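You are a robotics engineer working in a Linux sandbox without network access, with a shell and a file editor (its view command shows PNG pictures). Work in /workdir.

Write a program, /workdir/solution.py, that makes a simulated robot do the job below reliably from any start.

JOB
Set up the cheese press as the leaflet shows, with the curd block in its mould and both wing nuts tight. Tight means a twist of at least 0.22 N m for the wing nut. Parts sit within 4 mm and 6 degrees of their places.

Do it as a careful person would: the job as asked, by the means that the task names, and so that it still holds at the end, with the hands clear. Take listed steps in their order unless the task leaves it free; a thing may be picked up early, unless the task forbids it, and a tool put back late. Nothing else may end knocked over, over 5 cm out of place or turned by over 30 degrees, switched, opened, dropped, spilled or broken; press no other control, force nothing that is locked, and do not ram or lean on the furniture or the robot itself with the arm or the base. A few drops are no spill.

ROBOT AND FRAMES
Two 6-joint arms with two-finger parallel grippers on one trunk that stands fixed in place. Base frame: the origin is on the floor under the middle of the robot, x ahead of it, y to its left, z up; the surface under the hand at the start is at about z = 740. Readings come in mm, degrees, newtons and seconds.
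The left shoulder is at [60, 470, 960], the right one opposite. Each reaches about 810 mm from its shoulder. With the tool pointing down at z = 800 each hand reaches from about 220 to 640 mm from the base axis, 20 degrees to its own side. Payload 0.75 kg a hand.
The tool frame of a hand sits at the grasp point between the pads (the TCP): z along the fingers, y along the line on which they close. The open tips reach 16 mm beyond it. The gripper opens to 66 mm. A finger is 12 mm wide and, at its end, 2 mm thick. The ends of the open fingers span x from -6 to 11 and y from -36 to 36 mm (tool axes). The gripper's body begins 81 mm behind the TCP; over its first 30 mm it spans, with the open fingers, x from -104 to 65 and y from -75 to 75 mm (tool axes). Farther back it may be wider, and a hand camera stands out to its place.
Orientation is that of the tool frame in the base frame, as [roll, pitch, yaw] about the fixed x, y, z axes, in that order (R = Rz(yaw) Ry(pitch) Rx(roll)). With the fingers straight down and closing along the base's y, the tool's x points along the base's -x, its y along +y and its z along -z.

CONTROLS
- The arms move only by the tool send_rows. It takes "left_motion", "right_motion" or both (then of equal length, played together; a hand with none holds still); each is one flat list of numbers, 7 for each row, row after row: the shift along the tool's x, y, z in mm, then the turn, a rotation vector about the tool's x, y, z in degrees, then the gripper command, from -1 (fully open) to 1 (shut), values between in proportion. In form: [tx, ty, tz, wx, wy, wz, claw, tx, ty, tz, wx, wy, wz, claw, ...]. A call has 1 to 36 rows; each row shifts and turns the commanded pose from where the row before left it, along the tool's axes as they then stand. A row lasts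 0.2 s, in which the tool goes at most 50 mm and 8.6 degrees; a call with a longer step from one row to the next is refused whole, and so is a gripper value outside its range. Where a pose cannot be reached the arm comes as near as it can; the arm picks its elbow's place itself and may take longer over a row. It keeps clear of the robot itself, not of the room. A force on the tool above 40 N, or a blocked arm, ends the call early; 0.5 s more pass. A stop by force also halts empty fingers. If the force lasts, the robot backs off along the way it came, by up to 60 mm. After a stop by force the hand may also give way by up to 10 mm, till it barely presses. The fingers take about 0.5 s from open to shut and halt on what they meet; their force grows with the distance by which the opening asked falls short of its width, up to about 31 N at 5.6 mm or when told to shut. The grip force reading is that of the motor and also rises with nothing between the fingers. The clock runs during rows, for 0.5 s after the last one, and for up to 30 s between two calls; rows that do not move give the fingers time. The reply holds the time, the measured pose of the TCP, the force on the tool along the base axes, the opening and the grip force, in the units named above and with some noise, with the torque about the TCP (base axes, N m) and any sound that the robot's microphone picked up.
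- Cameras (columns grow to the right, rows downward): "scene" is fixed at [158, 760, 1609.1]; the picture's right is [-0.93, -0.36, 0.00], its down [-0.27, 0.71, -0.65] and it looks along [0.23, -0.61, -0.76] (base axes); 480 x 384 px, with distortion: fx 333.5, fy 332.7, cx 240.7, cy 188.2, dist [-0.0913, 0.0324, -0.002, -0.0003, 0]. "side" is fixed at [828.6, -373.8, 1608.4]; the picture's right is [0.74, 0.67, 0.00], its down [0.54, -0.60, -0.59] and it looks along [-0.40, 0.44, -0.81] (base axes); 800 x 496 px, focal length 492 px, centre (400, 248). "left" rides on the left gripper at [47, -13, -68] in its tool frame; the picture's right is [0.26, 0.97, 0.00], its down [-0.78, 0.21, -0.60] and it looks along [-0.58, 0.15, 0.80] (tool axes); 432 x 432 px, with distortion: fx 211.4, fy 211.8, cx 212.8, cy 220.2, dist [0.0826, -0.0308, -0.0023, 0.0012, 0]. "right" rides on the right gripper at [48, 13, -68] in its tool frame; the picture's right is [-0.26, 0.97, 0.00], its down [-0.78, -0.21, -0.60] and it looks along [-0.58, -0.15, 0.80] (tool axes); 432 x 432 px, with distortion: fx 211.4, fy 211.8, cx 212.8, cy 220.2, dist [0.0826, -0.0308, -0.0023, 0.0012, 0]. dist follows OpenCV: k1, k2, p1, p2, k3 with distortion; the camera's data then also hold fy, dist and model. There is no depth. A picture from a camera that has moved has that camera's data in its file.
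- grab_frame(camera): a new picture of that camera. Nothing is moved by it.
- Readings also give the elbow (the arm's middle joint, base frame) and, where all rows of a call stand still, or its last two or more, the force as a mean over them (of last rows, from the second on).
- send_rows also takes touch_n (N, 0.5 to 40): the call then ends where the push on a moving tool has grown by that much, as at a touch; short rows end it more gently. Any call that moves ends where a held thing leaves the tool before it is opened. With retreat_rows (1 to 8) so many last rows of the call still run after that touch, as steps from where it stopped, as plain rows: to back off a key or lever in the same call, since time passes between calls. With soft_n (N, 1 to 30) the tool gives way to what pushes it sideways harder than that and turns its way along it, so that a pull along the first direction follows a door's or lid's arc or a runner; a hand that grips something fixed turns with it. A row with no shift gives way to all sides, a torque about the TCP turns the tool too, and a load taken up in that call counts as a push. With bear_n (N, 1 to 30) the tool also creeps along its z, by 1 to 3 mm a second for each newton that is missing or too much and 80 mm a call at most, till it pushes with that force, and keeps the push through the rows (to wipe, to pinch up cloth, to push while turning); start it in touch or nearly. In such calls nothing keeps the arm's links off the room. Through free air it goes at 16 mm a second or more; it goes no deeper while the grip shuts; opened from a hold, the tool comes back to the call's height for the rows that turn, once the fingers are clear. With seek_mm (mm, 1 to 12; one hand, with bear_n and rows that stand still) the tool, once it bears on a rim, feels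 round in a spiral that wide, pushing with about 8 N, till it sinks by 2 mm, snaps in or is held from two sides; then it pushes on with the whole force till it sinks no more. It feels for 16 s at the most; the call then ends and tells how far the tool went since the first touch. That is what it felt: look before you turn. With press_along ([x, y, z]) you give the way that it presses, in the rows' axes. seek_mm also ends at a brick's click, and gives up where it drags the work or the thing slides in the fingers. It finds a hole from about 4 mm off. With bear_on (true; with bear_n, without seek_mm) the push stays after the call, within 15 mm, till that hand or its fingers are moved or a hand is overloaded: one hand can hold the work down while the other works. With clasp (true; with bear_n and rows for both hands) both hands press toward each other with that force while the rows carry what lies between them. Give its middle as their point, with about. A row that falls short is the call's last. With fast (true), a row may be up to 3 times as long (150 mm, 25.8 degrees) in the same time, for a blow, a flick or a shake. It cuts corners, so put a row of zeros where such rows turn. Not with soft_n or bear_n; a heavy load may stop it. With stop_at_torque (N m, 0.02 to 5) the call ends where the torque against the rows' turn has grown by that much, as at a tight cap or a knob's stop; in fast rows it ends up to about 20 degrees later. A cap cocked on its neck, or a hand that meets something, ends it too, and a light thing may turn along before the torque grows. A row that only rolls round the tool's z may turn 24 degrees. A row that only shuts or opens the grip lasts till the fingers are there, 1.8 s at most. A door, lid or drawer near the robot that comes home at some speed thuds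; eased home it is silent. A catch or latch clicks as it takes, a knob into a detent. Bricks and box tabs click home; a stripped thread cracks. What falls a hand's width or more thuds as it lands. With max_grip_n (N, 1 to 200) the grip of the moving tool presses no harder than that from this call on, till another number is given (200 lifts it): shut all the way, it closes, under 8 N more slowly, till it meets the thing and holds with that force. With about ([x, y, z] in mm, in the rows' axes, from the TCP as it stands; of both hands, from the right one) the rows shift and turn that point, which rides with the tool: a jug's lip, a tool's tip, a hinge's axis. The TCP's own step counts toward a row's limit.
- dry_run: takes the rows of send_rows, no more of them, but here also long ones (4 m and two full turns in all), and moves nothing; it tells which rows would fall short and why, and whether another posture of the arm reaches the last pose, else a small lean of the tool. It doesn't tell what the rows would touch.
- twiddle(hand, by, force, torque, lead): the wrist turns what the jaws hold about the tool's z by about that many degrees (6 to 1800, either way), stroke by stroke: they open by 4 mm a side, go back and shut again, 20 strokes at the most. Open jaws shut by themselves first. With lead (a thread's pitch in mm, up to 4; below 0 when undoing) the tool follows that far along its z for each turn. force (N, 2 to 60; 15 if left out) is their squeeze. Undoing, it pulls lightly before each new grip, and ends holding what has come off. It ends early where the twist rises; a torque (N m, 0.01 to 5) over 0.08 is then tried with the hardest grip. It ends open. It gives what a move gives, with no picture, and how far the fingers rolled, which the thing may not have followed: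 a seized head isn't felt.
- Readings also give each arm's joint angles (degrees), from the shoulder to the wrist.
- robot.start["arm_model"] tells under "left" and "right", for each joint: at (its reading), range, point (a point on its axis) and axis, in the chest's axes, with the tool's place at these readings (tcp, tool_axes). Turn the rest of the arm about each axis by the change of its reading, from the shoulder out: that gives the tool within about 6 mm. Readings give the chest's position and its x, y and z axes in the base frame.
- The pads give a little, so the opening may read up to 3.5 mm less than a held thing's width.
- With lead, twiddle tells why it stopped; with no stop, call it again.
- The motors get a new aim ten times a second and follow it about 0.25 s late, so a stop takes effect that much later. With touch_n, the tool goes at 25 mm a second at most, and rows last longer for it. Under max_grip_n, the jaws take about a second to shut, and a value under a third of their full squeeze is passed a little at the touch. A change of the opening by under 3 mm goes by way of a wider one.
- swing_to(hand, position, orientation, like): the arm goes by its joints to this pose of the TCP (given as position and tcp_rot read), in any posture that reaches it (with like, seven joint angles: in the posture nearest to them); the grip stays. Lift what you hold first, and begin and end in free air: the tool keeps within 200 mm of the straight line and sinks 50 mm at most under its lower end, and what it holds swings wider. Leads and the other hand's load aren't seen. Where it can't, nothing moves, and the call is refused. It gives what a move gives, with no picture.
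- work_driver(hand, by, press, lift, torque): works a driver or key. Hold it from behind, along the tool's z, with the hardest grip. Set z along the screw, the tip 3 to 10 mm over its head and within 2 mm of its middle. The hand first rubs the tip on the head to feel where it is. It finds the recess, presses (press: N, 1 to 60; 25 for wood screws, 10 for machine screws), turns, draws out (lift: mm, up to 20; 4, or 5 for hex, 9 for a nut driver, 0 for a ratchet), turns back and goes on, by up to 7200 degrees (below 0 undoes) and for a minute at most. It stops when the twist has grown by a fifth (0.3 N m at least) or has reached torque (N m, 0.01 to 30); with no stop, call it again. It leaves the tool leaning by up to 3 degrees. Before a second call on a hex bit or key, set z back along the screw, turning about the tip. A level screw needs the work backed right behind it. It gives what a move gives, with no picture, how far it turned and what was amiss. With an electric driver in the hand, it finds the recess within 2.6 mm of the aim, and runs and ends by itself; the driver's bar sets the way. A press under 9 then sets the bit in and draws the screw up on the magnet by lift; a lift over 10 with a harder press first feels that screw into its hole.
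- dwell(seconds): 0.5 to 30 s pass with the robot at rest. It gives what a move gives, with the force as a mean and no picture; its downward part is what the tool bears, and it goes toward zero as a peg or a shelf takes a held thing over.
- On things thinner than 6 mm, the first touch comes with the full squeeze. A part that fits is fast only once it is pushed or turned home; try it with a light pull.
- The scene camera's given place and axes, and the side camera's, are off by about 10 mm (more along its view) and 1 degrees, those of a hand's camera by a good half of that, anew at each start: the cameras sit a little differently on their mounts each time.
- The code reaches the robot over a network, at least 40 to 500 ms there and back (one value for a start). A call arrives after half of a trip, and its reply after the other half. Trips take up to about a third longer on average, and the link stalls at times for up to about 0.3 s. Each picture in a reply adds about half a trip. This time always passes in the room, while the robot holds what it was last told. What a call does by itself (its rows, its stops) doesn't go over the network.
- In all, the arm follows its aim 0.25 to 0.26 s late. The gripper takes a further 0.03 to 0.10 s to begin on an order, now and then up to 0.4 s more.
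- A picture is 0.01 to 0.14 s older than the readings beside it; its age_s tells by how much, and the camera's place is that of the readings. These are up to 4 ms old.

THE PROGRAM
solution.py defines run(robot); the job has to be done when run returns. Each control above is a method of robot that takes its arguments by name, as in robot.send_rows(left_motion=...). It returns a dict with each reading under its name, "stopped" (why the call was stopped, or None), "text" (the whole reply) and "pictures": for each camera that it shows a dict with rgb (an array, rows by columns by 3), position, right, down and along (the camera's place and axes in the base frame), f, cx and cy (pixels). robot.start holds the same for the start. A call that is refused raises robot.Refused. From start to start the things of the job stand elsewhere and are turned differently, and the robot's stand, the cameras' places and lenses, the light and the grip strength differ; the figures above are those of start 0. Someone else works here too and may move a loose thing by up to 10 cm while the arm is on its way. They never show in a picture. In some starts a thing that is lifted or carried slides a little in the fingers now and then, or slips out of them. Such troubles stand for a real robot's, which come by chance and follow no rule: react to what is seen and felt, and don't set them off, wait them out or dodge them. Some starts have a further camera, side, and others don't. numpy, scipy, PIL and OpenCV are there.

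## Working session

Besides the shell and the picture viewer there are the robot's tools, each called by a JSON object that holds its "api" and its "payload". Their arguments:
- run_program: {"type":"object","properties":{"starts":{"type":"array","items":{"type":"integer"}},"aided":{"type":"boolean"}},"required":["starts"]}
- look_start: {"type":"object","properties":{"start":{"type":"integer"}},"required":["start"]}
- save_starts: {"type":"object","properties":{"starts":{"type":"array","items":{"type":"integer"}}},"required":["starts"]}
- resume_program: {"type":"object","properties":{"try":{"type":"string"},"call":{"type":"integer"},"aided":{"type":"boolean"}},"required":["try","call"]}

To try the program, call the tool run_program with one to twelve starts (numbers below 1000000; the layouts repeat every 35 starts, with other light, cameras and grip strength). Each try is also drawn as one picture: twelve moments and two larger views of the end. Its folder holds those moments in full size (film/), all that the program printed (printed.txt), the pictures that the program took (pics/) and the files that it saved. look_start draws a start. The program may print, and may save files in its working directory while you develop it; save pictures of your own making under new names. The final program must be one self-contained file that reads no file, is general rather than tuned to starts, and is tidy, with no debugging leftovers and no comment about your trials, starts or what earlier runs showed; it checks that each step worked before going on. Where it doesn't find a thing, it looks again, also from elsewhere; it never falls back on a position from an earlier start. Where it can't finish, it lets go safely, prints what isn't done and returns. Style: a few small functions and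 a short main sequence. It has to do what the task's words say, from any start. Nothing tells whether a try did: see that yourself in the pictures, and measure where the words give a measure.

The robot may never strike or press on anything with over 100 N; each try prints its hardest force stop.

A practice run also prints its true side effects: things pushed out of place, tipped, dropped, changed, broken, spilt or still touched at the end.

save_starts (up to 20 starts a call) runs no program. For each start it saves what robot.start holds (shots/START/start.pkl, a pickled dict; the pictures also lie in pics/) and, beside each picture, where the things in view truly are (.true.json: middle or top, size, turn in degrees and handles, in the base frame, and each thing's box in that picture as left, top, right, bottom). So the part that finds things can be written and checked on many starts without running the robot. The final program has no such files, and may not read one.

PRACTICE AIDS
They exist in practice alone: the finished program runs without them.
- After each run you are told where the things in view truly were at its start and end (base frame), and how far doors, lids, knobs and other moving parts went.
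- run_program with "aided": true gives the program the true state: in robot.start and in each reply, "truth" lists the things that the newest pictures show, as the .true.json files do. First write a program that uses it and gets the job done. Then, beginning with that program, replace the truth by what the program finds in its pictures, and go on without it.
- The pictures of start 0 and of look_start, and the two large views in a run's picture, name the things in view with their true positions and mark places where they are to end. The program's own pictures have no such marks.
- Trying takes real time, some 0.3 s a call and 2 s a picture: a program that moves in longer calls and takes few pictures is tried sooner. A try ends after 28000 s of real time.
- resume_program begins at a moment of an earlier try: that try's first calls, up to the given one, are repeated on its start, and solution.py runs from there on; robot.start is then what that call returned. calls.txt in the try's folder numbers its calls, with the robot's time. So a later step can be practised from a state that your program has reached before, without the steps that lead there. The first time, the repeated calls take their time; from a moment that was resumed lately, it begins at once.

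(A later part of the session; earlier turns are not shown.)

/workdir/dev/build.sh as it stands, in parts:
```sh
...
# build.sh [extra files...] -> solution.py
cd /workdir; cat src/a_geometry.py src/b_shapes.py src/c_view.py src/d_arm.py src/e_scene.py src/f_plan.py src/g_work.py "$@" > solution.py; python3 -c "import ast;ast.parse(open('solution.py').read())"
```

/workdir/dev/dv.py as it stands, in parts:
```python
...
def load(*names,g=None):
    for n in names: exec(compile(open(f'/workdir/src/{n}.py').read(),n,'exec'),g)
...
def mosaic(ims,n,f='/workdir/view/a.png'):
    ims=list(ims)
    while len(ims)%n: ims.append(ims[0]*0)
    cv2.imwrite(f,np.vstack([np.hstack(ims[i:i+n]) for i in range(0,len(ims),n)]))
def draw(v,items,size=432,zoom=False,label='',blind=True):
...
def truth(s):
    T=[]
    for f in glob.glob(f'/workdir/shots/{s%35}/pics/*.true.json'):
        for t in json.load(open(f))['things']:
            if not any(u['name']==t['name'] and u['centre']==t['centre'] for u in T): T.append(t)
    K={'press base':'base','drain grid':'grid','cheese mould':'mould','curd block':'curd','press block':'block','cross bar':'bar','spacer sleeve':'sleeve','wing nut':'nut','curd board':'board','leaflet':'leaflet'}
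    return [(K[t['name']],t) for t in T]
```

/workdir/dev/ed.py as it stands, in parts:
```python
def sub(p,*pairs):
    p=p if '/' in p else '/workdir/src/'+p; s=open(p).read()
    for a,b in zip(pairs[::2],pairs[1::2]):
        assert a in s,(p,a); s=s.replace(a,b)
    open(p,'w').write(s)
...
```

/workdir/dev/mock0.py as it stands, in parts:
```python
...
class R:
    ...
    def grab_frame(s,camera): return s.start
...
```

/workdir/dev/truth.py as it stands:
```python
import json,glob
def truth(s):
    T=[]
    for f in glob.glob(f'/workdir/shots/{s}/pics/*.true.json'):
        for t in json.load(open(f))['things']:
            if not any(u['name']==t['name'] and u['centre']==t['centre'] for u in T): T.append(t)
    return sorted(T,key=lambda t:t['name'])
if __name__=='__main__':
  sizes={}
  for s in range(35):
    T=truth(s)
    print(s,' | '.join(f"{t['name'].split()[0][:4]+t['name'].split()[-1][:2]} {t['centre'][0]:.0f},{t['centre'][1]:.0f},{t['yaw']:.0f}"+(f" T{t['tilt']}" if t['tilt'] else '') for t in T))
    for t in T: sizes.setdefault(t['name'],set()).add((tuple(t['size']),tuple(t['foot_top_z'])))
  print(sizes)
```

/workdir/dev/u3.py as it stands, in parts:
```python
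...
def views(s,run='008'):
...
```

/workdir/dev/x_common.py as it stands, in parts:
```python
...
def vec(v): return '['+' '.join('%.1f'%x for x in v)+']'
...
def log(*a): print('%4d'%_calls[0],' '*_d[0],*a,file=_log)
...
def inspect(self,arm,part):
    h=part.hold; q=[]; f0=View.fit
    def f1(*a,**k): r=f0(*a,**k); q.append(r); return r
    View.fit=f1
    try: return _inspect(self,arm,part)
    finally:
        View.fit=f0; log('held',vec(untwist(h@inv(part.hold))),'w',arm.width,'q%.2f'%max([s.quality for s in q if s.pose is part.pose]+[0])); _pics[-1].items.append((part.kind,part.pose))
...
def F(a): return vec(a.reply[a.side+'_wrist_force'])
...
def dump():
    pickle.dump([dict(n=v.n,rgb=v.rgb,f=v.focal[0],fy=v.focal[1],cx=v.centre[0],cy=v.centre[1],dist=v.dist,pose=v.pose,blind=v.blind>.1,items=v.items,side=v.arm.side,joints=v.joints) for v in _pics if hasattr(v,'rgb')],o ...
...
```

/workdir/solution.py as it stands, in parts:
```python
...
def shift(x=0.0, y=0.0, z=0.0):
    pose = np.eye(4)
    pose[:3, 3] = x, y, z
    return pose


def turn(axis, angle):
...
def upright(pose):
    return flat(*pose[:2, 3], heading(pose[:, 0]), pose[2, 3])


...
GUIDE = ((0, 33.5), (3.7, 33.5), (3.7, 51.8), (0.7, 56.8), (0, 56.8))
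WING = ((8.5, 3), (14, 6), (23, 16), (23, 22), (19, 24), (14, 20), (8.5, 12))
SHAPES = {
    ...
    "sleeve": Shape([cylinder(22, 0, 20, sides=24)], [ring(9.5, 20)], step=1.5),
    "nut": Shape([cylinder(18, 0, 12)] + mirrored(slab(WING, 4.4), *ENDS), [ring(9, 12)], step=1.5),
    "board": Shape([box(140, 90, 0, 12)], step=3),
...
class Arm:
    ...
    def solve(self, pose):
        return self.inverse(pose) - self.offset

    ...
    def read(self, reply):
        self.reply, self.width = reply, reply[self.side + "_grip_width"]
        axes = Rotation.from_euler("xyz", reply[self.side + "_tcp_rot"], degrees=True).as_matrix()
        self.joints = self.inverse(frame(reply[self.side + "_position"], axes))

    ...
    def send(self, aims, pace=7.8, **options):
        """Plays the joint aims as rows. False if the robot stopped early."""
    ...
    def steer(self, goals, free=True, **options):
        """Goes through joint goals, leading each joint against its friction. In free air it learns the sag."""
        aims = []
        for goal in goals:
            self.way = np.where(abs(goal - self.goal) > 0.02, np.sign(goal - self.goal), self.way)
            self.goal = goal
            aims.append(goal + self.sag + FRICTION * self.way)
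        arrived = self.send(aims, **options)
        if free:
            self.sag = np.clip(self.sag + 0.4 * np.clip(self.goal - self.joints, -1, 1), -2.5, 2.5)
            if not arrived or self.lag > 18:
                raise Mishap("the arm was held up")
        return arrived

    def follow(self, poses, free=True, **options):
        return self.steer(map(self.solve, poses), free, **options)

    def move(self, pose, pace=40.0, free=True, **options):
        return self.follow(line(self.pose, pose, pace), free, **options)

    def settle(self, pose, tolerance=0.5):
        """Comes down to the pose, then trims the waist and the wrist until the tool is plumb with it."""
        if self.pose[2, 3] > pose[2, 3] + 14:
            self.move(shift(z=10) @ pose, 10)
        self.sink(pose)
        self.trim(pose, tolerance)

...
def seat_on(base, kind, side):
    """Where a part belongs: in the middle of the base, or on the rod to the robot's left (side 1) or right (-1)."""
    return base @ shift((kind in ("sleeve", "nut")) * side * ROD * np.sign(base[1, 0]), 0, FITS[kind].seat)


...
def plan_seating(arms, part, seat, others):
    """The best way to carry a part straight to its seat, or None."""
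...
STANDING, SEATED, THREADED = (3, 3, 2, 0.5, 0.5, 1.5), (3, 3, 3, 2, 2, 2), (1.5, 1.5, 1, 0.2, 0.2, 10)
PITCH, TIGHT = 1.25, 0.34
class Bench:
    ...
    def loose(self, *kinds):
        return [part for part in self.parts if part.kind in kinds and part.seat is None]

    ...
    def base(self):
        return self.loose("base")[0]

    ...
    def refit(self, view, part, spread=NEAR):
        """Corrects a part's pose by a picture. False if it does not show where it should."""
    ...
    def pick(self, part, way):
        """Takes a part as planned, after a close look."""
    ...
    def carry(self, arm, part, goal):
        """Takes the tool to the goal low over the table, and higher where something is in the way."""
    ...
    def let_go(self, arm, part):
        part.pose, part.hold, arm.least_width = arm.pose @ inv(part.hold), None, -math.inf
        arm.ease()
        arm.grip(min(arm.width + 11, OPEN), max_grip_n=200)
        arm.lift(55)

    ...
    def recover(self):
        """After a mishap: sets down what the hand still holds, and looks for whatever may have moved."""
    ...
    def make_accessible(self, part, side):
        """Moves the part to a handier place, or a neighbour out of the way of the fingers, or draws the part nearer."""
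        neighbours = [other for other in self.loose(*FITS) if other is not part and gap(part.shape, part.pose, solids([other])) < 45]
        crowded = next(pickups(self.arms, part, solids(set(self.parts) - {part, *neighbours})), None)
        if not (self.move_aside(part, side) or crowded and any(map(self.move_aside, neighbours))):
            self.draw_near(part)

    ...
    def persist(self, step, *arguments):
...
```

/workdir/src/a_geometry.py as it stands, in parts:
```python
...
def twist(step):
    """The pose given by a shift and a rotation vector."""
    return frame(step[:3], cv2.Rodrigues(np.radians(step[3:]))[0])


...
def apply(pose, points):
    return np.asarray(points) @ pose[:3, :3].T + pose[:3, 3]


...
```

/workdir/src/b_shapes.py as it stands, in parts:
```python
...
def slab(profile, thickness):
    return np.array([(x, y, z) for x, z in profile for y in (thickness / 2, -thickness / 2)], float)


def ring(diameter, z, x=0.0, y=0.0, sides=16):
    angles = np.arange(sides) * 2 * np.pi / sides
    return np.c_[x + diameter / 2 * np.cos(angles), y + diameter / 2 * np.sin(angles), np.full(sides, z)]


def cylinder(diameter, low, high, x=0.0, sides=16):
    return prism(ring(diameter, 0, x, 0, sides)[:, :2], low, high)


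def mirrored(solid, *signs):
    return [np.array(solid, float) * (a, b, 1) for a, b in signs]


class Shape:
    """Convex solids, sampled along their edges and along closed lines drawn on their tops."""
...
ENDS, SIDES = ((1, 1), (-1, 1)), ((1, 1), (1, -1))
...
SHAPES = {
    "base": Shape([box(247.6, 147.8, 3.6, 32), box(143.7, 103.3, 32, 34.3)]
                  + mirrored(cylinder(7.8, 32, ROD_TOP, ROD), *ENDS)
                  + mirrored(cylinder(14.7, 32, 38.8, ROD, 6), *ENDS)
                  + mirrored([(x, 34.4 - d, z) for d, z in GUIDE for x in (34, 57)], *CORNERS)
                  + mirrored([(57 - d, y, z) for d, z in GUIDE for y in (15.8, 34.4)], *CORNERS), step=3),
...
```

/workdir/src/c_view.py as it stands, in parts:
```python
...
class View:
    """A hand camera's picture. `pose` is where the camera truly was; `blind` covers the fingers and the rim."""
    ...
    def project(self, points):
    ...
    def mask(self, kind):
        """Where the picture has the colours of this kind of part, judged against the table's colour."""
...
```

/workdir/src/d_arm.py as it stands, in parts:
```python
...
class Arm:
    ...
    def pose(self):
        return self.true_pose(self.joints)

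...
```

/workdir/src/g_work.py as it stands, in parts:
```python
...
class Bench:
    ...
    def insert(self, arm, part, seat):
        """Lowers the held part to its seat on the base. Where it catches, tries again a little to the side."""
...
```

View /workdir/view/a.png

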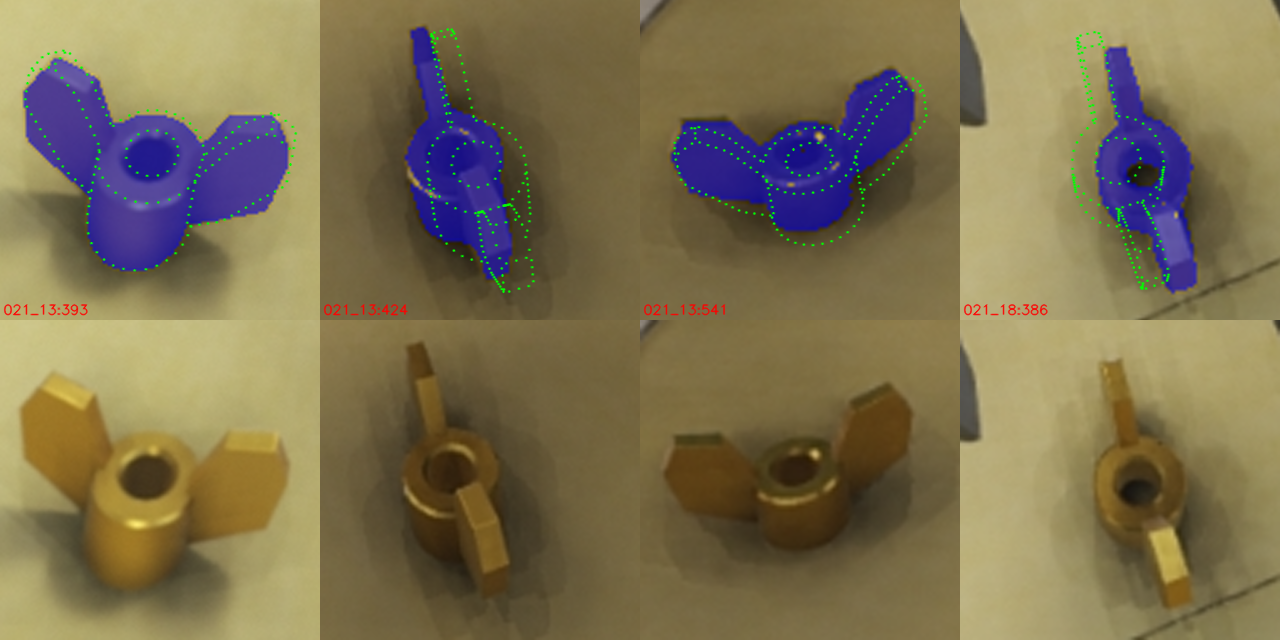

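```bash
cd /workdir; cat > dev/n1.py <<'E'
import sys; sys.path.insert(0,'dev')
from dv import *
from scipy.optimize import minimize
import itertools
Vs=[]
for r in (7,13,18,20,32):
    for d in pickle.load(open(f'runs/021_start{r}/views.pkl','rb')):
        for k,p in d['items'][:1]:
            if k=='nut':
                v=View(d); v.pose=d['pose']; v.blind=d['blind'].astype(np.float32)
                dist=norm(v.pose[:3,3]-p[:3,3]); 
                if 95<dist<170 and abs(p[2,3]-740)<3 and v.mask('nut').sum()>300: Vs.append((r,d['n'],v,p))
seen=set(); W=[]
for r,n,v,p in Vs:
    key=(r,tuple((v.pose[:3,3]/15).round()))
    if key not in seen: seen.add(key); W.append([r,n,v,p])
print(len(W))
def solids(x):
    prof=x[:12].reshape(6,2)
    return [cylinder(x[12],0,x[13],sides=24)]+mirrored(slab(prof,x[14]),*ENDS)
K=4
def cost(v,S,p,roi):
    x0,y0,m,ok=roi; im=np.zeros(m.shape,np.uint8)
    for s in S:
        px=(v.project(apply(p,s))-(x0,y0)+.5)*K-.5
        cv2.fillConvexPoly(im,cv2.convexHull((px*8).round().astype(np.int32)),255,cv2.LINE_AA,3)
    im=cv2.erode(im,np.ones((2,2)))
    return (abs(im/255-m)*ok).sum()/m.sum()
R=[]
for w in W:
    v,p=w[2:]; P=v.project(apply(p,SHAPES['nut'].corners)); a=np.maximum(P.min(0)-18,0).astype(int); b=(P.max(0)+18).astype(int)
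    m=v.mask('nut')[a[1]:b[1],a[0]:b[0]]; cs=cv2.findContours(m.copy(),cv2.RETR_EXTERNAL,cv2.CHAIN_APPROX_NONE)[0]; m=cv2.drawContours(m*0,cs,-1,1,-1)
    R.append((a[0],a[1],cv2.resize(m.astype(np.float32),None,fx=K,fy=K),cv2.resize(1-v.blind[a[1]:b[1],a[0]:b[0]],None,fx=K,fy=K)))
x=np.array([8.5,3,20.5,9,23.5,17,20,23.5,14,22,8.5,11,18,12,4.4])
for it in range(4):
    S=solids(x)
    for w,roi in zip(W,R):
        f=lambda t:cost(w[2],S,w[3]@twist(t*[1,1,1,1,1,2]),roi)+((t[3:5]**2).sum())*2e-3
        t=minimize(f,np.zeros(6),method='Powell',options=dict(xtol=.05,ftol=1e-3,maxfev=300)).x; w[3]=w[3]@twist(t*[1,1,1,1,1,2])
    def g(y):
        y=y.copy(); y[12]=18.5; y[0]=y[10]=8.5; S=solids(y); return sum(cost(w[2],S,w[3],roi) for w,roi in zip(W,R))/len(W)
    r=minimize(g,x,method='Powell',options=dict(xtol=.05,ftol=1e-3,maxfev=500)); x=r.x; x[12]=18.5; x[0]=x[10]=8.5; print(x,r.fun)
print([round(w[3][2,3],1) for w in W])
sh=Shape(solids(x),[ring(9,12)],step=1.5)
mosaic([draw(w[2],[(sh,w[3],(0,255,0))],size=300,zoom=True,label=f'{w[0]}:{w[1]}',blind=False) for w in W[:10]],5)
E
time python3 dev/n1.py
```

```text
20
[ 8.5   2.92 21.01  9.41 23.52 17.66 20.41 23.33 12.47 21.4   8.5  14.3  18.5  11.03  4.11] 0.0718647319276692
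[ 8.5   2.92 21.21  9.47 23.53 17.66 20.41 23.32 12.47 21.4   8.5  14.3  18.5  11.03  4.11] 0.06850589716567126
[ 8.5   2.92 21.21  9.48 23.53 17.66 20.42 23.32 12.47 21.4   8.5  14.3  18.5  11.03  4.11] 0.06809466308736589
[ 8.5   2.92 21.21  9.48 23.53 17.66 20.42 23.32 12.47 21.4   8.5  14.3  18.5  11.03  4.11] 0.0680102549452099
[np.float64(738.6), np.float64(738.0), np.float64(737.7), np.float64(738.1), np.float64(737.8), np.float64(737.6), np.float64(738.0), np.float64(737.9), np.float64(739.2), np.float64(737.9), np.float64(737.3), np.float64(739.2), np.float64(739.3), np.float64(739.0), np.float64(738.8), np.float64(732.9), np.float64(735.6), np.float64(733.6), np.float64(738.9), np.float64(739.3)]
real	0m37.196s
user	0m36.843s
sys	0m0.494s
```

View /workdir/view/a.png

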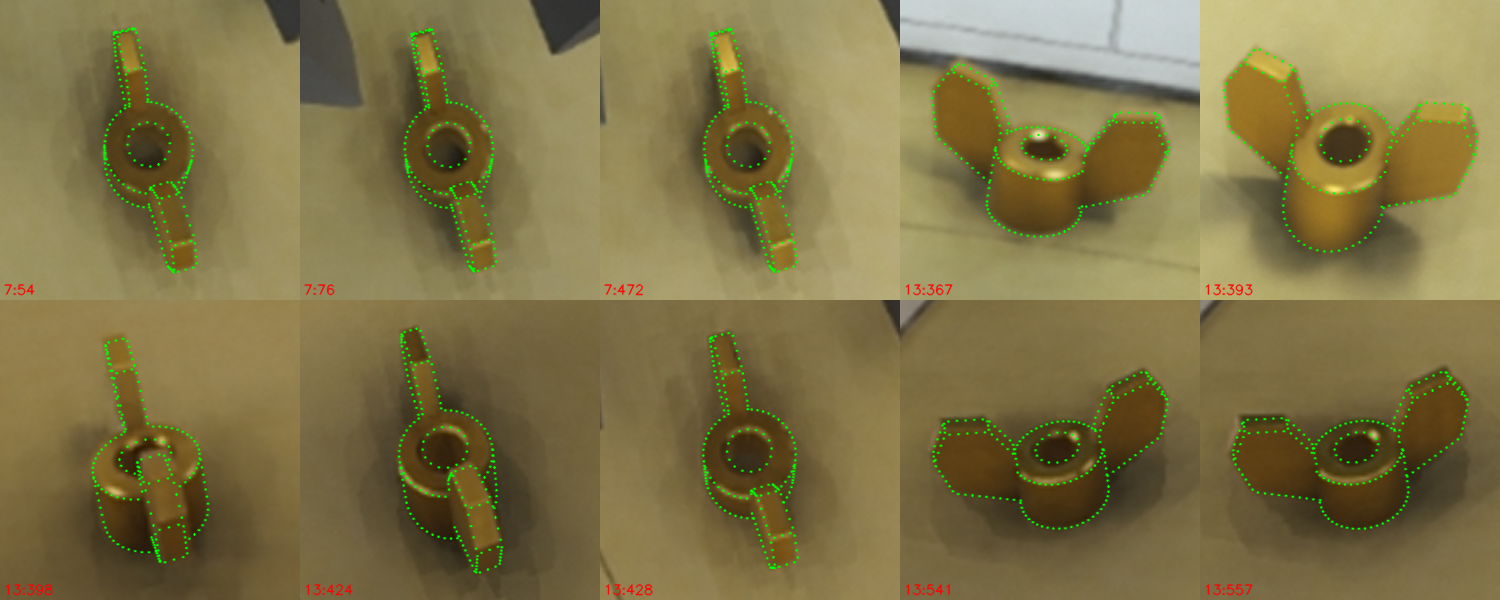

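```bash
cd /workdir; python3 - <<'E'
import json,glob
for t in json.load(open(glob.glob('shots/0/pics/*scene.true.json')[0]))['things']:
    if t['name'] in('wing nut','press base','spacer sleeve'): print(t)
E
cat runs/020_start0/printed.txt | head -60; tail -5 runs/020_start0/calls.txt; python3 dev/truth.py | grep -i "base" | cut -c1-70 | head -40
```

```text
{'name': 'press base', 'centre': [501.0, 44.0, 827.0], 'size': [250.0, 150.0, 175.0], 'yaw': 8.0, 'tilt': 0, 'foot_top_z': [740.0, 915.0], 'box': [181, 145, 261, 208]}
{'name': 'spacer sleeve', 'centre': [551.0, -316.0, 750.0], 'size': [22.0, 22.0, 20.0], 'yaw': 72.0, 'tilt': 0, 'foot_top_z': [740.0, 760.0], 'box': [242, 120, 247, 127]}
{'name': 'spacer sleeve', 'centre': [250.0, 99.0, 750.0], 'size': [22.0, 22.0, 20.0], 'yaw': -51.0, 'tilt': 0, 'foot_top_z': [740.0, 760.0], 'box': [284, 212, 291, 221]}
{'name': 'wing nut', 'centre': [332.0, 134.0, 752.0], 'size': [46.0, 18.0, 24.0], 'yaw': -102.0, 'tilt': 0, 'foot_top_z': [740.0, 764.0], 'box': [256, 211, 264, 223]}
{'name': 'wing nut', 'centre': [548.0, -208.0, 752.0], 'size': [46.0, 18.0, 24.0], 'yaw': 49.0, 'tilt': 0, 'foot_top_z': [740.0, 764.0], 'box': [230, 134, 241, 142]}
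Traceback (most recent call last):
  File "solution.py", line 1209, in run
    save(b,'/tmp/s0_%s%d.pkl'%(k,s)); b.install(k,s); b.busy.look()
                                      ~~~~~~~~~^^^^^
  File "solution.py", line 1138, in g
    try: r=f(self,*a,**k)
           ~^^^^^^^^^^^^^
  File "solution.py", line 1099, in install
    way, part = min(ways, key=lambda pair: pair[0].cost if pair[0] else 100 + norm(pair[1].spot - seat[:2, 3]))
                ~~~^^^^^^^^^^^^^^^^^^^^^^^^^^^^^^^^^^^^^^^^^^^^^^^^^^^^^^^^^^^^^^^^^^^^^^^^^^^^^^^^^^^^^^^^^^^^
ValueError: min() iterable argument is empty
228 371.2 s grab_frame
229 373.8 s send_rows
230 374.1 s grab_frame
231 376.5 s send_rows
232 376.8 s grab_frame
{'cheese mould': {((104.0, 58.0, 50.0), (740.0, 790.0))}, 'cross bar':
```

```bash
cd /workdir; python3 - <<'E'
import cv2,numpy as np,pickle
im=cv2.imread('runs/021_start7/film.png'); print(im.shape)
h=im.shape[0]; cv2.imwrite('view/a.png',im[int(h*.55):])
V=pickle.load(open('runs/021_start7/views.pkl','rb'))
for d in V[-4:]: print(d['n'],d['joints'].round(1))
E
cat runs/021_start7/printed.txt | tail -3; sed -n '488,504p' runs/021_start7/calls.txt | tr '\n' ' '
```

```text
(1000, 1280, 3)
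472 [ 33.  -55.1  96.8   0.9  46.7  -2.3]
482 [  45.8  -55.2   62.1    0.7   82.5 -140.3]
484 [  45.1  -54.6   65.7    2.    78.3 -141.6]
498 [  45.2  -54.9   67.9    1.    73.6 -175.1]
Trying again: the arm was held up.
Trying again: the arm was held up.
Gave up: it went wrong too often. Not done: screw on the right nut, screw on the left nut, tighten the left nut, tighten the right nut, check the left nut.
488 855.9 s send_rows 489 857.0 s send_rows 490 858.1 s send_rows 491 859.6 s send_rows 492 867.9 s send_rows 493 875.6 s send_rows 494 878.1 s send_rows 495 879.4 s send_rows 496 888.3 s send_rows 497 891.4 s send_rows 498 897.2 s grab_frame 499 898.5 s send_rows 500 899.9 s send_rows 501 901.1 s send_rows 502 902.4 s send_rows 503 903.6 s send_rows 504 904.9 s send_rows 
```

View /workdir/view/a.png

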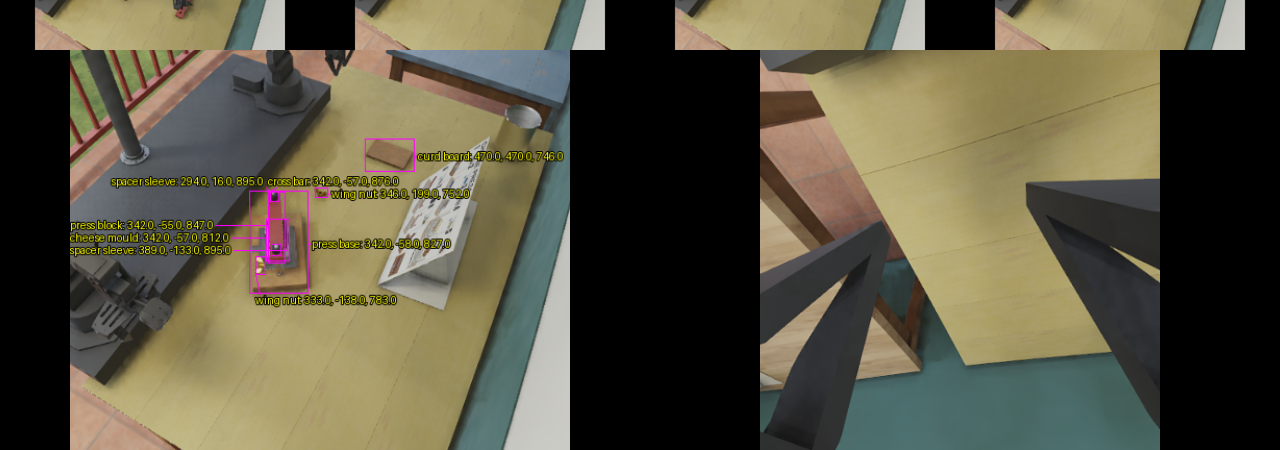

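```bash
cd /workdir; cat dev/ed.py; python3 - <<'E'
import sys; sys.path.insert(0,'dev')
from ed import *
sub('b_shapes','WING = ((8.5, 3), (14, 6), (23, 16), (23, 22), (19, 24), (14, 20), (8.5, 12))','WING = ((8, 2.7), (20.6, 9.3), (23, 17.3), (19.9, 23.4), (12.4, 21.4), (8, 12.5))',
 'Shape([cylinder(18, 0, 12)] + mirrored(slab(WING, 4.4), *ENDS), [ring(9, 12)], step=1.5)','Shape([cylinder(18, 0, 11.4)] + mirrored(slab(WING, 4), *ENDS), [ring(8.4, 11.4)], step=1.5)')
sub('d_arm','''            if not arrived or self.lag > 18:
                raise''','''            if not arrived or self.lag > 18:
                self.aim, self.goal = self.joints + self.sag * arrived, self.joints
                raise''')
E
cat > dev/x_nut.py <<'E'
def tr(b,arm):
    r=b.robot.grab_frame(camera='scene'); _calls[0]+=1
    ts=[t for t in r['truth'] if t['name']=='wing nut' and t['centre'][2]>850]
    return [(t['centre'],t['yaw'],t['tilt']) for t in ts]
def st(arm,ref): return vec(arm.pose[:3,3]-ref[:3,3])+' F'+F(arm)+' M%.2f j6 %.0f w%.1f'%(arm.reply[arm.side+'_wrist_torque'][2],arm.joints[5],arm.width)
def trials(b,side,plans):
    while True:
        seat=seat_on(b.base.pose,'nut',side)
        ways=[(plan_seating(b.arms,p,seat,solids(b.parts,p)),p) for p in b.loose('nut')]
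        way,part=min(ways,key=lambda pair: pair[0].cost if pair[0] else 100+norm(pair[1].spot-seat[:2,3]))
        if way: break
        b.make_accessible(part,side); b.recover()
    arm,seat=way.arm,inv(b.base.pose)@way.goal
    b.pick(part,way)
    tool=lambda z,a=(0,0): shift(*a,z)@b.base.pose@seat@part.hold
    b.carry(arm,part,tool(50)); b.refit(b.inspect(arm,part),b.base,STANDING)
    for aside,mode in plans:
        log('TRIAL',aside,mode)
        arm.steer([arm.solve(tool(26))]); b.refit(b.inspect(arm,part),b.base,STANDING)
        arm.settle(tool(15,aside)); ref=tool(7)
        for z in (12,9,6,3):
            arm.follow([tool(z,aside)],free=False); log(' down',z,st(arm,ref))
        log(' truth',tr(b,arm))
        if mode=='seek':
            arm.send([arm.aim]*3,bear_n=6,seek_mm=4); log(' seek',st(arm,ref),arm.reply['text'][:260].replace('\n',' | '))
            log(' truth',tr(b,arm))
            arm.aim=arm.goal=arm.solve(shift(z=-3)@arm.pose)
            aside=(arm.pose-ref)[:2,3]
        j0=arm.joints[5]; total=165-j0; start=shift(*aside,3)@b.base.pose@seat
        A=np.linspace(0,total,37)[1:]
        def spiral(a):
            k=a/total; r=2.2*math.sin(math.pi*min(k*1.3,1)) if mode=='spiral' else 0
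            return shift(r*math.cos(k*25),r*math.sin(k*25),-PITCH*a/360)@start@turn('z',-a)@part.hold
        for i in range(0,36,9):
            arm.follow([spiral(a) for a in A[i:i+9]],free=False); log(' turn %.0f'%A[i+8],st(arm,ref@inv(part.hold)@turn('z',-A[i+8])@part.hold))
        ref=ref@inv(part.hold)@turn('z',-total)@part.hold
        level=arm.pose; arm.move(shift(z=7)@level,free=False); log(' pull',st(arm,ref),tr(b,arm))
        held=arm.pose[2,3]-level[2,3]<3.5
        if held:
            top=upright(level@inv(part.hold))
            for k in range(3):
                arm.follow([shift(z=6)@top@turn('z',a)@part.hold for a in np.linspace(k*111,k*111+111,13)[1:]],free=False); log(' back',st(arm,ref@inv(part.hold)@turn('z',k*111+111)@part.hold))
                if arm.pose[2,3]-level[2,3]>5: break
            if arm.pose[2,3]-level[2,3]<4:
                log('still on'); b.let_go(arm,part); part.seat=seat; return
        arm.move(shift(z=16)@arm.pose,free=False)
def run(robot):
    try:
        b=Bench(robot); b.persist(b.survey); b.persist(b.fetch_base)
        P=[((0,0),''),((0,0),'spiral'),((2,0),''),((-2,0),''),((0,2),''),((0,-2),''),((2,2),'spiral'),((-2,-2),'spiral'),((2,-2),'seek'),((-2,2),'seek')]
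        for side in (-1,1):
            for _ in range(3):
                try:
                    b.recover(); trials(b,side,P if side<0 else P[:2]+P[6:])
                    p=[p for p in b.parts if p.hold is not None]
                    if p: b.recover()
                    break
                except Mishap as e: log('mishap',e)
    finally: dump()
E
dev/build.sh dev/x_common.py dev/x_nut.py; cat dev/build.sh; python3 -c "
exec(open('solution.py').read())"; rm -f trace.txt
python3 - <<'E'
import sys; sys.path.insert(0,'dev')
from dv import *
for s in range(35):
    T=truth(s); b=[t for k,t in T if k=='base'][0]; n=[t['centre'][:2] for k,t in T if k=='nut']
    print(s,b['centre'][:2],b['yaw'],n)
E
```

```text
def sub(p,*pairs):
    p=p if '/' in p else '/workdir/src/'+p; s=open(p).read()
    for a,b in zip(pairs[::2],pairs[1::2]):
        assert a in s,(p,a); s=s.replace(a,b)
    open(p,'w').write(s)
def func(p,name,new):
    """replace a whole function/method (by name) with new text"""
    import re
    p=p if '/' in p else '/workdir/src/'+p; s=open(p).read()
    m=re.search(r'^( *)(?:@[^\n]*\n *)*def '+name+r'\(',s,re.M); assert m,name
    d=s.index('def '+name+'(',m.start()); ind=len(m.group(1))
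    e=re.compile(r'\n+(?= {0,%d}\S)'%ind).search(s,d); end=e.start() if e else len(s.rstrip('\n'))
    open(p,'w').write(s[:m.start()]+new.strip('\n')+s[end:])
#!/bin/bash
# build.sh [extra files...] -> solution.py
cd /workdir; cat src/a_geometry.py src/b_shapes.py src/c_view.py src/d_arm.py src/e_scene.py src/f_plan.py src/g_work.py "$@" > solution.py; python3 -c "import ast;ast.parse(open('solution.py').read())"
0 [501.0, 44.0] 8.0 [[332.0, 134.0], [548.0, -208.0]]
1 [516.0, 17.0] 63.0 [[283.0, -3.0], [315.0, -151.0]]
2 [480.0, 20.0] -90.0 [[609.0, 53.0], [515.0, -265.0]]
3 [537.0, 21.0] 97.0 [[384.0, -26.0], [283.0, -139.0]]
4 [480.0, -18.0] -90.0 [[489.0, -363.0], [328.0, -307.0]]
5 [321.0, 78.0] -11.0 [[522.0, 87.0], [460.0, -119.0]]
6 [400.0, -73.0] 2.0 [[579.0, -185.0], [456.0, -255.0]]
7 [496.0, 85.0] -94.0 [[346.0, 199.0], [395.0, -190.0]]
8 [401.0, -17.0] -50.0 [[597.0, -20.0], [267.0, -309.0]]
9 [428.0, -19.0] -44.0 [[561.0, -252.0], [316.0, -233.0]]
10 [397.0, 43.0] 70.0 [[561.0, -308.0], [455.0, -211.0]]
11 [460.0, -61.0] -155.0 [[448.0, -368.0], [593.0, -357.0]]
12 [338.0, -15.0] -174.0 [[426.0, -381.0], [509.0, -221.0]]
13 [498.0, 38.0] -94.0 [[677.0, -204.0], [630.0, 50.0]]
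14 [488.0, 51.0] -166.0 [[312.0, -213.0], [468.0, -264.0]]
15 [489.0, 44.0] -92.0 [[293.0, -5.0], [499.0, -398.0]]
16 [436.0, 149.0] 177.0 [[424.0, -65.0], [428.0, 11.0]]
17 [412.0, 44.0] -14.0 [[405.0, -141.0], [457.0, -324.0]]
18 [407.0, -52.0] -121.0 [[367.0, -245.0], [478.0, -295.0]]
19 [580.0, 120.0] -90.0 [[576.0, -202.0], [700.0, 211.0]]
20 [521.0, 40.0] -86.0 [[260.0, -134.0], [369.0, 6.0]]
21 [385.0, 131.0] 0.0 [[555.0, 92.0], [517.0, -177.0]]
22 [548.0, 136.0] -63.0 [[346.0, 150.0], [440.0, -278.0]]
23 [377.0, 25.0] -4.0 [[496.0, -259.0], [440.0, -319.0]]
24 [469.0, 110.0] 4.0 [[472.0, -96.0], [370.0, -254.0]]
25 [480.0, -80.0] -90.0 [[389.0, -352.0], [350.0, -409.0]]
26 [519.0, 45.0] -78.0 [[335.0, 92.0], [687.0, 108.0]]
27 [451.0, 102.0] 22.0 [[376.0, -88.0], [568.0, -104.0]]
28 [563.0, 55.0] -89.0 [[414.0, -7.0], [374.0, -82.0]]
29 [529.0, -9.0] 96.0 [[506.0, -236.0], [686.0, -107.0]]
30 [438.0, 96.0] -101.0 [[580.0, 148.0], [544.0, -186.0]]
31 [405.0, 62.0] 178.0 [[402.0, -260.0], [321.0, -115.0]]
32 [388.0, -29.0] 145.0 [[546.0, -392.0], [485.0, -205.0]]
33 [426.0, 59.0] 167.0 [[499.0, -243.0], [434.0, -240.0]]
34 [506.0, -21.0] -89.0 [[412.0, -386.0], [276.0, -374.0]]Traceback (most recent call last):
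  File "<stdin>", line 3, in <module>
  File "/workdir/dev/ed.py", line 2, in sub
    p=p if '/' in p else '/workdir/src/'+p; s=open(p).read()
                                              ~~~~^^^
FileNotFoundError: [Errno 2] No such file or directory: '/workdir/src/b_shapes'
```

```bash
cd /workdir; sed -i "s#p=p if '/' in p else '/workdir/src/'+p; #p=p if '/' in p else '/workdir/src/'+p.replace('.py','')+'.py'; #" dev/ed.py; python3 - <<'E'
import sys; sys.path.insert(0,'dev')
from ed import *
sub('b_shapes','WING = ((8.5, 3), (14, 6), (23, 16), (23, 22), (19, 24), (14, 20), (8.5, 12))','WING = ((8, 2.7), (20.6, 9.3), (23, 17.3), (19.9, 23.4), (12.4, 21.4), (8, 12.5))',
 'Shape([cylinder(18, 0, 12)] + mirrored(slab(WING, 4.4), *ENDS), [ring(9, 12)], step=1.5)','Shape([cylinder(18, 0, 11.4)] + mirrored(slab(WING, 4), *ENDS), [ring(8.4, 11.4)], step=1.5)')
sub('d_arm','''            if not arrived or self.lag > 18:
                raise''','''            if not arrived or self.lag > 18:
                self.aim, self.goal = self.joints + self.sag * arrived, self.joints
                raise''')
E
dev/build.sh dev/x_common.py dev/x_nut.py
```

```text
(no output)
```

{"api": "run_program", "payload": {"starts": [8,9,32,6], "aided": true}}

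```text
start 8: the program ran to its end; ended at 546 s after 273 calls; force stops 0; side effects: none; picture: runs/022_start8/film.png
truly, at the start (base frame, mm): press base middle [401.0, -17.0, 827.0], turned -50.0 degrees; drain grid middle [636.0, 206.0, 746.0], turned 10.0 degrees; cheese mould middle [389.0, 223.0, 765.0], turned -177.0 degrees; curd block middle [434.0, 375.0, 772.0], turned -174.0 degrees; press block middle [526.0, -240.0, 760.0], turned -12.0 degrees; cross bar middle [653.0, -451.0, 749.0], turned 74.0 degrees; spacer sleeve middle [630.0, -281.0, 750.0], turned 105.0 degrees; spacer sleeve middle [416.0, -260.0, 750.0], turned 116.0 degrees; wing nut middle [597.0, -20.0, 752.0], turned 59.0 degrees; wing nut middle [267.0, -309.0, 752.0], turned 76.0 degrees; curd board middle [457.0, 338.0, 746.0], turned -73.0 degrees
truly, at the end (base frame, mm): press base middle [342.0, -54.0, 827.0], turned -51.0 degrees; drain grid middle [636.0, 206.0, 746.0], turned 10.0 degrees; cheese mould middle [389.0, 223.0, 765.0], turned -177.0 degrees; curd block middle [434.0, 375.0, 772.0], turned -174.0 degrees; press block middle [526.0, -240.0, 760.0], turned -12.0 degrees; cross bar middle [653.0, -451.0, 749.0], turned 74.0 degrees; spacer sleeve middle [630.0, -281.0, 750.0], turned 105.0 degrees; spacer sleeve middle [416.0, -260.0, 750.0], turned 116.0 degrees; wing nut middle [451.0, -363.0, 752.0], turned -166.0 degrees; wing nut middle [397.0, -122.0, 924.0], turned -167.0 degrees; curd board middle [457.0, 338.0, 746.0], turned -73.0 degrees

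start 9: the program ran to its end; ended at 385 s after 225 calls; force stops 0; side effects: none; picture: runs/022_start9/film.png
truly, at the start (base frame, mm): press base middle [428.0, -19.0, 827.0], turned -44.0 degrees; drain grid middle [547.0, 215.0, 746.0], turned -112.0 degrees; cheese mould middle [417.0, 257.0, 765.0], turned 10.0 degrees; curd block middle [545.0, 205.0, 772.0], turned -139.0 degrees; press block middle [449.0, -232.0, 760.0], turned -87.0 degrees; cross bar middle [414.0, -475.0, 749.0], turned 131.0 degrees; spacer sleeve middle [607.0, -57.0, 750.0], turned 118.0 degrees; spacer sleeve middle [388.0, -206.0, 750.0], turned -129.0 degrees; wing nut middle [561.0, -252.0, 752.0], turned 10.0 degrees; wing nut middle [316.0, -233.0, 752.0], turned 12.0 degrees
truly, at the end (base frame, mm): press base middle [340.0, -56.0, 827.0], turned -60.0 degrees; drain grid middle [547.0, 215.0, 746.0], turned -112.0 degrees; cheese mould middle [417.0, 257.0, 765.0], turned 10.0 degrees; curd block middle [545.0, 205.0, 772.0], turned -139.0 degrees; press block middle [449.0, -232.0, 760.0], turned -87.0 degrees; cross bar middle [414.0, -475.0, 749.0], turned 131.0 degrees; spacer sleeve middle [607.0, -57.0, 750.0], turned 118.0 degrees; spacer sleeve middle [388.0, -206.0, 750.0], turned -129.0 degrees; wing nut middle [619.0, -241.0, 752.0], turned 8.0 degrees; wing nut middle [385.0, -132.0, 923.0], turned 90.0 degrees; curd board middle [470.0, 370.0, 746.0], turned -90.0 degrees; leaflet middle [797.0, -34.0, 873.0], turned -100.0 degrees

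start 32: the program ran to its end; ended at 439 s after 225 calls; force stops 0; side effects: none; picture: runs/022_start32/film.png
truly, at the start (base frame, mm): press base middle [388.0, -29.0, 827.0], turned 145.0 degrees; drain grid middle [577.0, 202.0, 746.0], turned 7.0 degrees; cheese mould middle [438.0, 176.0, 765.0], turned -32.0 degrees; curd block middle [502.0, 339.0, 765.0], turned 92.0 degrees; press block middle [299.0, -360.0, 760.0], turned -39.0 degrees; cross bar middle [744.0, -323.0, 749.0], turned 167.0 degrees; spacer sleeve middle [528.0, -312.0, 750.0], turned -105.0 degrees; spacer sleeve middle [595.0, -294.0, 750.0], turned -144.0 degrees; wing nut middle [546.0, -392.0, 752.0], turned -170.0 degrees; wing nut middle [485.0, -205.0, 752.0], turned -75.0 degrees
truly, at the end (base frame, mm): press base middle [335.0, -59.0, 827.0], turned 130.0 degrees; drain grid middle [577.0, 202.0, 746.0], turned 7.0 degrees; cheese mould middle [438.0, 176.0, 765.0], turned -32.0 degrees; curd block middle [502.0, 339.0, 765.0], turned 92.0 degrees; press block middle [299.0, -360.0, 760.0], turned -39.0 degrees; cross bar middle [744.0, -323.0, 749.0], turned 167.0 degrees; spacer sleeve middle [528.0, -312.0, 750.0], turned -105.0 degrees; spacer sleeve middle [595.0, -294.0, 750.0], turned -144.0 degrees; wing nut middle [279.0, 9.0, 924.0], turned 28.0 degrees; wing nut middle [485.0, -205.0, 752.0], turned -75.0 degrees

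start 6: the program ran to its end; ended at 293 s after 167 calls; force stops 0; side effects: none; picture: runs/022_start6/film.png
truly, at the start (base frame, mm): press base middle [400.0, -73.0, 827.0], turned 2.0 degrees; drain grid middle [473.0, 87.0, 746.0], turned -141.0 degrees; cheese mould middle [409.0, 237.0, 765.0], turned 111.0 degrees; curd block middle [591.0, 313.0, 760.0], turned 36.0 degrees; press block middle [333.0, 95.0, 760.0], turned -47.0 degrees; cross bar middle [684.0, -293.0, 749.0], turned -12.0 degrees; spacer sleeve middle [409.0, -324.0, 750.0], turned 98.0 degrees; spacer sleeve middle [278.0, -221.0, 750.0], turned -66.0 degrees; wing nut middle [579.0, -185.0, 752.0], turned -148.0 degrees; wing nut middle [456.0, -255.0, 752.0], turned 115.0 degrees; curd board middle [470.0, 420.0, 746.0], turned -90.0 degrees
truly, at the end (base frame, mm): press base middle [337.0, -55.0, 827.0], turned -49.0 degrees; drain grid middle [273.0, 257.0, 746.0], turned 89.0 degrees; cheese mould middle [409.0, 237.0, 765.0], turned 111.0 degrees; curd block middle [591.0, 313.0, 760.0], turned 36.0 degrees; press block middle [397.0, 553.0, 760.0], turned 16.0 degrees; cross bar middle [684.0, -293.0, 749.0], turned -12.0 degrees; spacer sleeve middle [409.0, -324.0, 750.0], turned 98.0 degrees; spacer sleeve middle [278.0, -221.0, 750.0], turned -66.0 degrees; wing nut middle [579.0, -185.0, 752.0], turned -148.0 degrees; wing nut middle [391.0, -254.0, 752.0], turned 14.0 degrees; curd board middle [470.0, 420.0, 746.0], turned -90.0 degrees
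```

```bash
cd /workdir; for s in 8 9; do echo "=== $s"; awk '/TRIAL/{p=1} p' runs/022_start$s/trace.txt | grep -v -e "see base" -e "down 12" -e "trimmed" -e "sunk" -e held| cut -c1-170 | head -110; done
```

```text
=== 8
 106  TRIAL (0, 0) 
 114   down 9 [-1.0 -1.2 1.0] F[0.9 0.4 1.3] M0.03 j6 -144 w16.7
 115   down 6 [-0.2 -0.5 -1.3] F[0.9 -1.2 7.7] M0.05 j6 -144 w16.7
 116   down 3 [-0.1 -0.5 -1.8] F[0.3 -1.6 12.9] M-0.01 j6 -144 w16.7
 117   truth [([396.0, -119.0, 924.0], -170.0, 0)]
 118   turn 77 [0.1 -0.9 -2.0] F[4.9 4.6 -1.8] M0.05 j6 -68 w16.7
 119   turn 154 [0.3 -1.5 -2.3] F[-4.1 -5.3 3.0] M0.04 j6 10 w16.7
 120   turn 232 [-0.1 -1.5 -2.7] F[-5.3 -4.2 3.7] M0.08 j6 88 w16.7
 121   turn 309 [0.2 0.4 -3.5] F[-0.6 -1.7 1.6] M0.06 j6 165 w16.6
 123   pull [-2.8 -0.2 -0.6] F[-3.9 -0.6 -11.9] M-0.05 j6 165 w16.6 [([392.0, -120.0, 926.0], -99.0, 1)]
 124   back [-1.5 -2.9 -2.5] F[1.0 0.7 -5.1] M-0.04 j6 54 w16.6
 125   back [1.2 -4.2 -1.9] F[-4.7 -6.0 -4.0] M-0.05 j6 -58 w16.5
 126   back [-0.0 0.6 1.2] F[0.0 1.7 0.6] M0.02 j6 -169 w16.5
 127  TRIAL (0, 0) spiral
 129  mishap the nut has shifted in the fingers
 130  put_down
 144   see nut [-0.8 0.4 0.1 -0.1 -0.1 1.8] q0.09 sh1.00
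 144   MISS
 144  relocate nut(269,-220,740|50 t0)
 146   see nut [-0.9 -0.5 -0.1 -0.1 -0.1 5.5] q0.22 sh1.00
 146   MISS
 148   at nut(269,-220,740|73 t0)
 148  pick nut(269,-220,740|73 t0) R0 c0.4 ->(393,-117,908|-171 t1)
 150   see nut [0.7 1.1 -0.3 -0.0 0.3 -0.1] q0.47 sh1.00
 159  TRIAL (0, 0) 
 167   down 9 [1.1 1.2 1.9] F[0.3 0.1 1.8] M0.02 j6 -143 w17.1
 168   down 6 [2.1 0.3 -0.3] F[1.1 0.0 7.3] M0.03 j6 -143 w17.1
 169   down 3 [2.6 0.2 -1.2] F[0.3 -0.8 12.2] M-0.05 j6 -143 w17.1
 170   truth [([397.0, -120.0, 924.0], -167.0, 0)]
 171   turn 77 [2.0 -1.6 -2.2] F[0.9 1.0 1.3] M0.06 j6 -68 w16.0
 172   turn 154 [-0.1 -1.7 -2.7] F[-1.2 -0.8 -1.7] M0.02 j6 11 w16.0
 173   turn 231 [-0.3 0.4 -3.3] F[-6.7 -5.1 0.7] M0.04 j6 89 w16.0
 174   turn 308 [1.4 1.2 -3.7] F[-1.6 0.8 4.4] M0.04 j6 165 w16.0
 176   pull [0.5 -0.2 -3.5] F[0.8 2.6 -10.1] M0.00 j6 165 w16.0 [([396.0, -121.0, 923.0], -96.0, 0)]
 177   back [0.6 -1.3 -2.9] F[1.6 2.5 -2.0] M-0.01 j6 54 w16.0
 178   back [3.4 -2.4 -2.2] F[-4.6 -3.7 -4.8] M-0.08 j6 -58 w16.0
 179   back [4.5 0.8 2.5] F[-1.0 -0.1 0.3] M0.01 j6 -169 w16.0
 180  TRIAL (0, 0) spiral
 182  mishap the nut has shifted in the fingers
 183  put_down
 195   see nut [1.2 0.2 -0.0 -0.1 -0.0 0.7] q0.08 sh1.00
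 195   MISS
 195  relocate nut(269,-219,740|50 t0)
 197   see nut [0.4 -1.3 -0.0 -0.2 -0.0 5.7] q0.25 sh1.00
 197   MISS
 199   at nut(271,-219,740|72 t0)
 199  pick nut(271,-219,740|72 t0) R0 c0.4 ->(393,-119,908|-171 t1)
 201   see nut [0.4 0.8 -0.3 -0.3 0.2 0.0] q0.45 sh1.00
 209  TRIAL (0, 0) 
 218   down 9 [0.6 -0.7 -0.4] F[-0.5 0.6 0.6] M-0.04 j6 -144 w17.0
 219   down 6 [0.8 -0.7 -0.5] F[-0.3 -0.5 9.7] M-0.02 j6 -144 w17.0
 220   down 3 [0.9 -0.5 -1.8] F[-0.4 -0.8 12.5] M0.04 j6 -144 w17.0
 221   truth [([398.0, -121.0, 924.0], -172.0, 0)]
 222   turn 77 [1.0 -1.3 -1.8] F[2.3 3.0 3.8] M0.05 j6 -68 w17.0
 223   turn 155 [0.6 -1.7 -2.5] F[0.7 1.5 5.0] M0.06 j6 11 w17.0
 224   turn 232 [0.4 -1.2 -2.8] F[-7.1 -6.9 4.4] M0.06 j6 88 w17.0
 225   turn 309 [0.6 -0.6 -3.3] F[-5.0 -5.0 4.2] M0.03 j6 165 w17.0
 227   pull [-1.0 -2.1 -2.7] F[-3.2 -0.1 -12.7] M-0.04 j6 165 w17.0 [([396.0, -122.0, 924.0], -119.0, 0)]
 228   back [-0.4 -3.0 -2.4] F[-0.8 1.1 -4.3] M-0.02 j6 54 w17.0
 229   back [0.5 -2.7 -1.9] F[-4.9 -4.0 -1.5] M-0.07 j6 -58 w17.0
 230   back [1.8 -1.2 -0.8] F[-3.8 -3.4 -1.1] M-0.02 j6 -169 w15.9
 230  still on
 233  relocate nut(396,-120,914|-147 t1)
 235   see nut [1.0 0.8 0.1 0.1 -0.2 -5.9] q0.14 sh1.00
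 235   MISS
 239   at nut(395,-119,908|-170 t1)
 239  pick nut(595,-18,740|59 t0) R40 c6.1 ->(450,-370,740|14 t0)
 241   see nut [-0.0 -0.4 0.1 -0.3 -0.0 -5.6] q0.11 sh1.00
 241   MISS
 241   !! Mishap the nut is not where it was 
 241  mishap the nut is not where it was
 241  relocate nut(595,-18,740|-121 t0)
 243   see nut [-0.0 -0.1 -0.2 0.1 -0.1 -0.1] q0.61 sh1.00
 243   at nut(595,-18,740|-121 t0)
 243  pick nut(595,-18,740|-121 t0) R40 c6.1 ->(450,-370,740|14 t0)
 245   see nut [0.1 -0.2 -0.1 -0.2 -0.1 -5.1] q0.08 sh1.00
 245   MISS
 245   !! Mishap the nut is not where it was 
 245  mishap the nut is not where it was
 245  relocate nut(595,-18,740|-121 t0)
 247   see nut [-0.2 -0.3 -0.1 0.1 -0.1 0.4] q0.55 sh1.00
 247   at nut(595,-18,740|-121 t0)
 247  pick nut(595,-18,740|-121 t0) R40 c6.2 ->(450,-370,740|14 t0)
 249   see nut [0.2 -1.9 -0.0 -0.4 0.1 0.7] q0.64 sh1.00
 255  put_down
 271   see nut [-0.1 -1.0 -0.1 -0.9 0.1 0.4] q0.35 sh1.00
 271  pick nut(451,-367,740|15 t1) R0 c0.4 ->(283,16,905|-170 t1)
 273   see nut [0.3 0.1 0.1 -0.8 0.0 -0.2] q0.03 sh1.00
 273   MISS
 273   !! Mishap the nut is not where it was 
 273  mishap the nut is not where it was
=== 9
 131  TRIAL (0, 0) 
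 140   down 9 [0.8 0.6 1.3] F[0.6 -0.2 1.8] M-0.02 j6 -138 w16.8
 141   down 6 [1.4 -0.1 -0.6] F[-0.4 -0.5 8.5] M0.00 j6 -138 w16.8
 142   down 3 [1.5 -0.1 -0.7] F[-0.9 -0.2 12.7] M0.04 j6 -138 w16.8
 143   truth [([385.0, -123.0, 924.0], 0.0, 0)]
 144   turn 76 [1.2 -0.6 -1.2] F[3.6 3.4 3.5] M0.05 j6 -63 w17.1
 145   turn 152 [1.3 -0.6 -1.8] F[-5.9 -6.8 6.8] M0.03 j6 14 w16.8
 146   turn 228 [1.4 -0.8 -1.8] F[-3.9 -4.8 5.2] M0.07 j6 90 w16.8
 147   turn 303 [1.3 -0.3 -2.3] F[-1.8 -1.8 7.4] M0.07 j6 165 w16.8
 149   pull [-1.6 2.0 2.5] F[-2.5 -0.7 -13.0] M0.05 j6 165 w16.8 [([382.0, -120.0, 928.0], 58.0, 1)]
 150  TRIAL (0, 0) spiral
 151  mishap the part has left the fingers
 152  relocate nut(381,-121,740|-89 t0)
 154   see nut [-0.0 0.0 0.0 0.0 0.0 -0.0] q0.00 sh0.00
 154   MISS
 156   at nut(431,28,740|-100 t0)
 156  pick nut(431,28,740|-100 t0) L20 c21.9 ->(240,-130,740|-118 t0)
 159   see nut [0.0 0.4 0.0 -0.0 0.0 0.3] q0.00 sh1.00
 159   MISS
 159   !! Mishap the nut is not where it was 
 159  mishap the nut is not where it was
 159  relocate nut(431,28,740|-100 t0)
 161   see nut [0.6 2.2 0.0 -0.0 0.0 -0.0] q0.00 sh1.00
 161   MISS
 178   at nut(586,156,740|-103 t0)
 178  pick nut(586,156,740|-103 t0) L10 c9.6 ->(420,140,740|-43 t0)
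 181   see nut [-0.5 -0.2 -0.0 0.0 -0.0 -0.0] q0.00 sh0.52
 181   MISS
 181   !! Mishap the nut is not where it was 
 181  mishap the nut is not where it was
 181  relocate nut(586,156,740|77 t0)
 183   see nut [0.4 1.0 -0.0 -0.0 -0.0 -0.1] q0.00 sh0.80
 183   MISS
 200   at nut(585,155,740|77 t0)
 200  pick nut(585,155,740|77 t0) L10 c9.4 ->(420,140,740|-43 t0)
 203   see nut [0.4 -0.2 0.0 -0.0 0.0 -0.1] q0.00 sh0.48
 203   MISS
 203   !! Mishap the nut is not where it was 
 203  mishap the nut is not where it was
 203  relocate nut(585,155,740|77 t0)
 205   see nut [0.8 0.5 -0.0 -0.0 0.0 0.4] q0.00 sh0.82
 205   MISS
 222   at nut(580,151,740|78 t0)
 222  pick nut(580,151,740|78 t0) L10 c9.4 ->(420,140,740|-43 t0)
 225   see nut [-0.3 -0.1 0.0 0.0 -0.0 0.2] q0.00 sh0.50
 225   MISS
 225   !! Mishap the nut is not where it was 
 225  mishap the nut is not where it was
```

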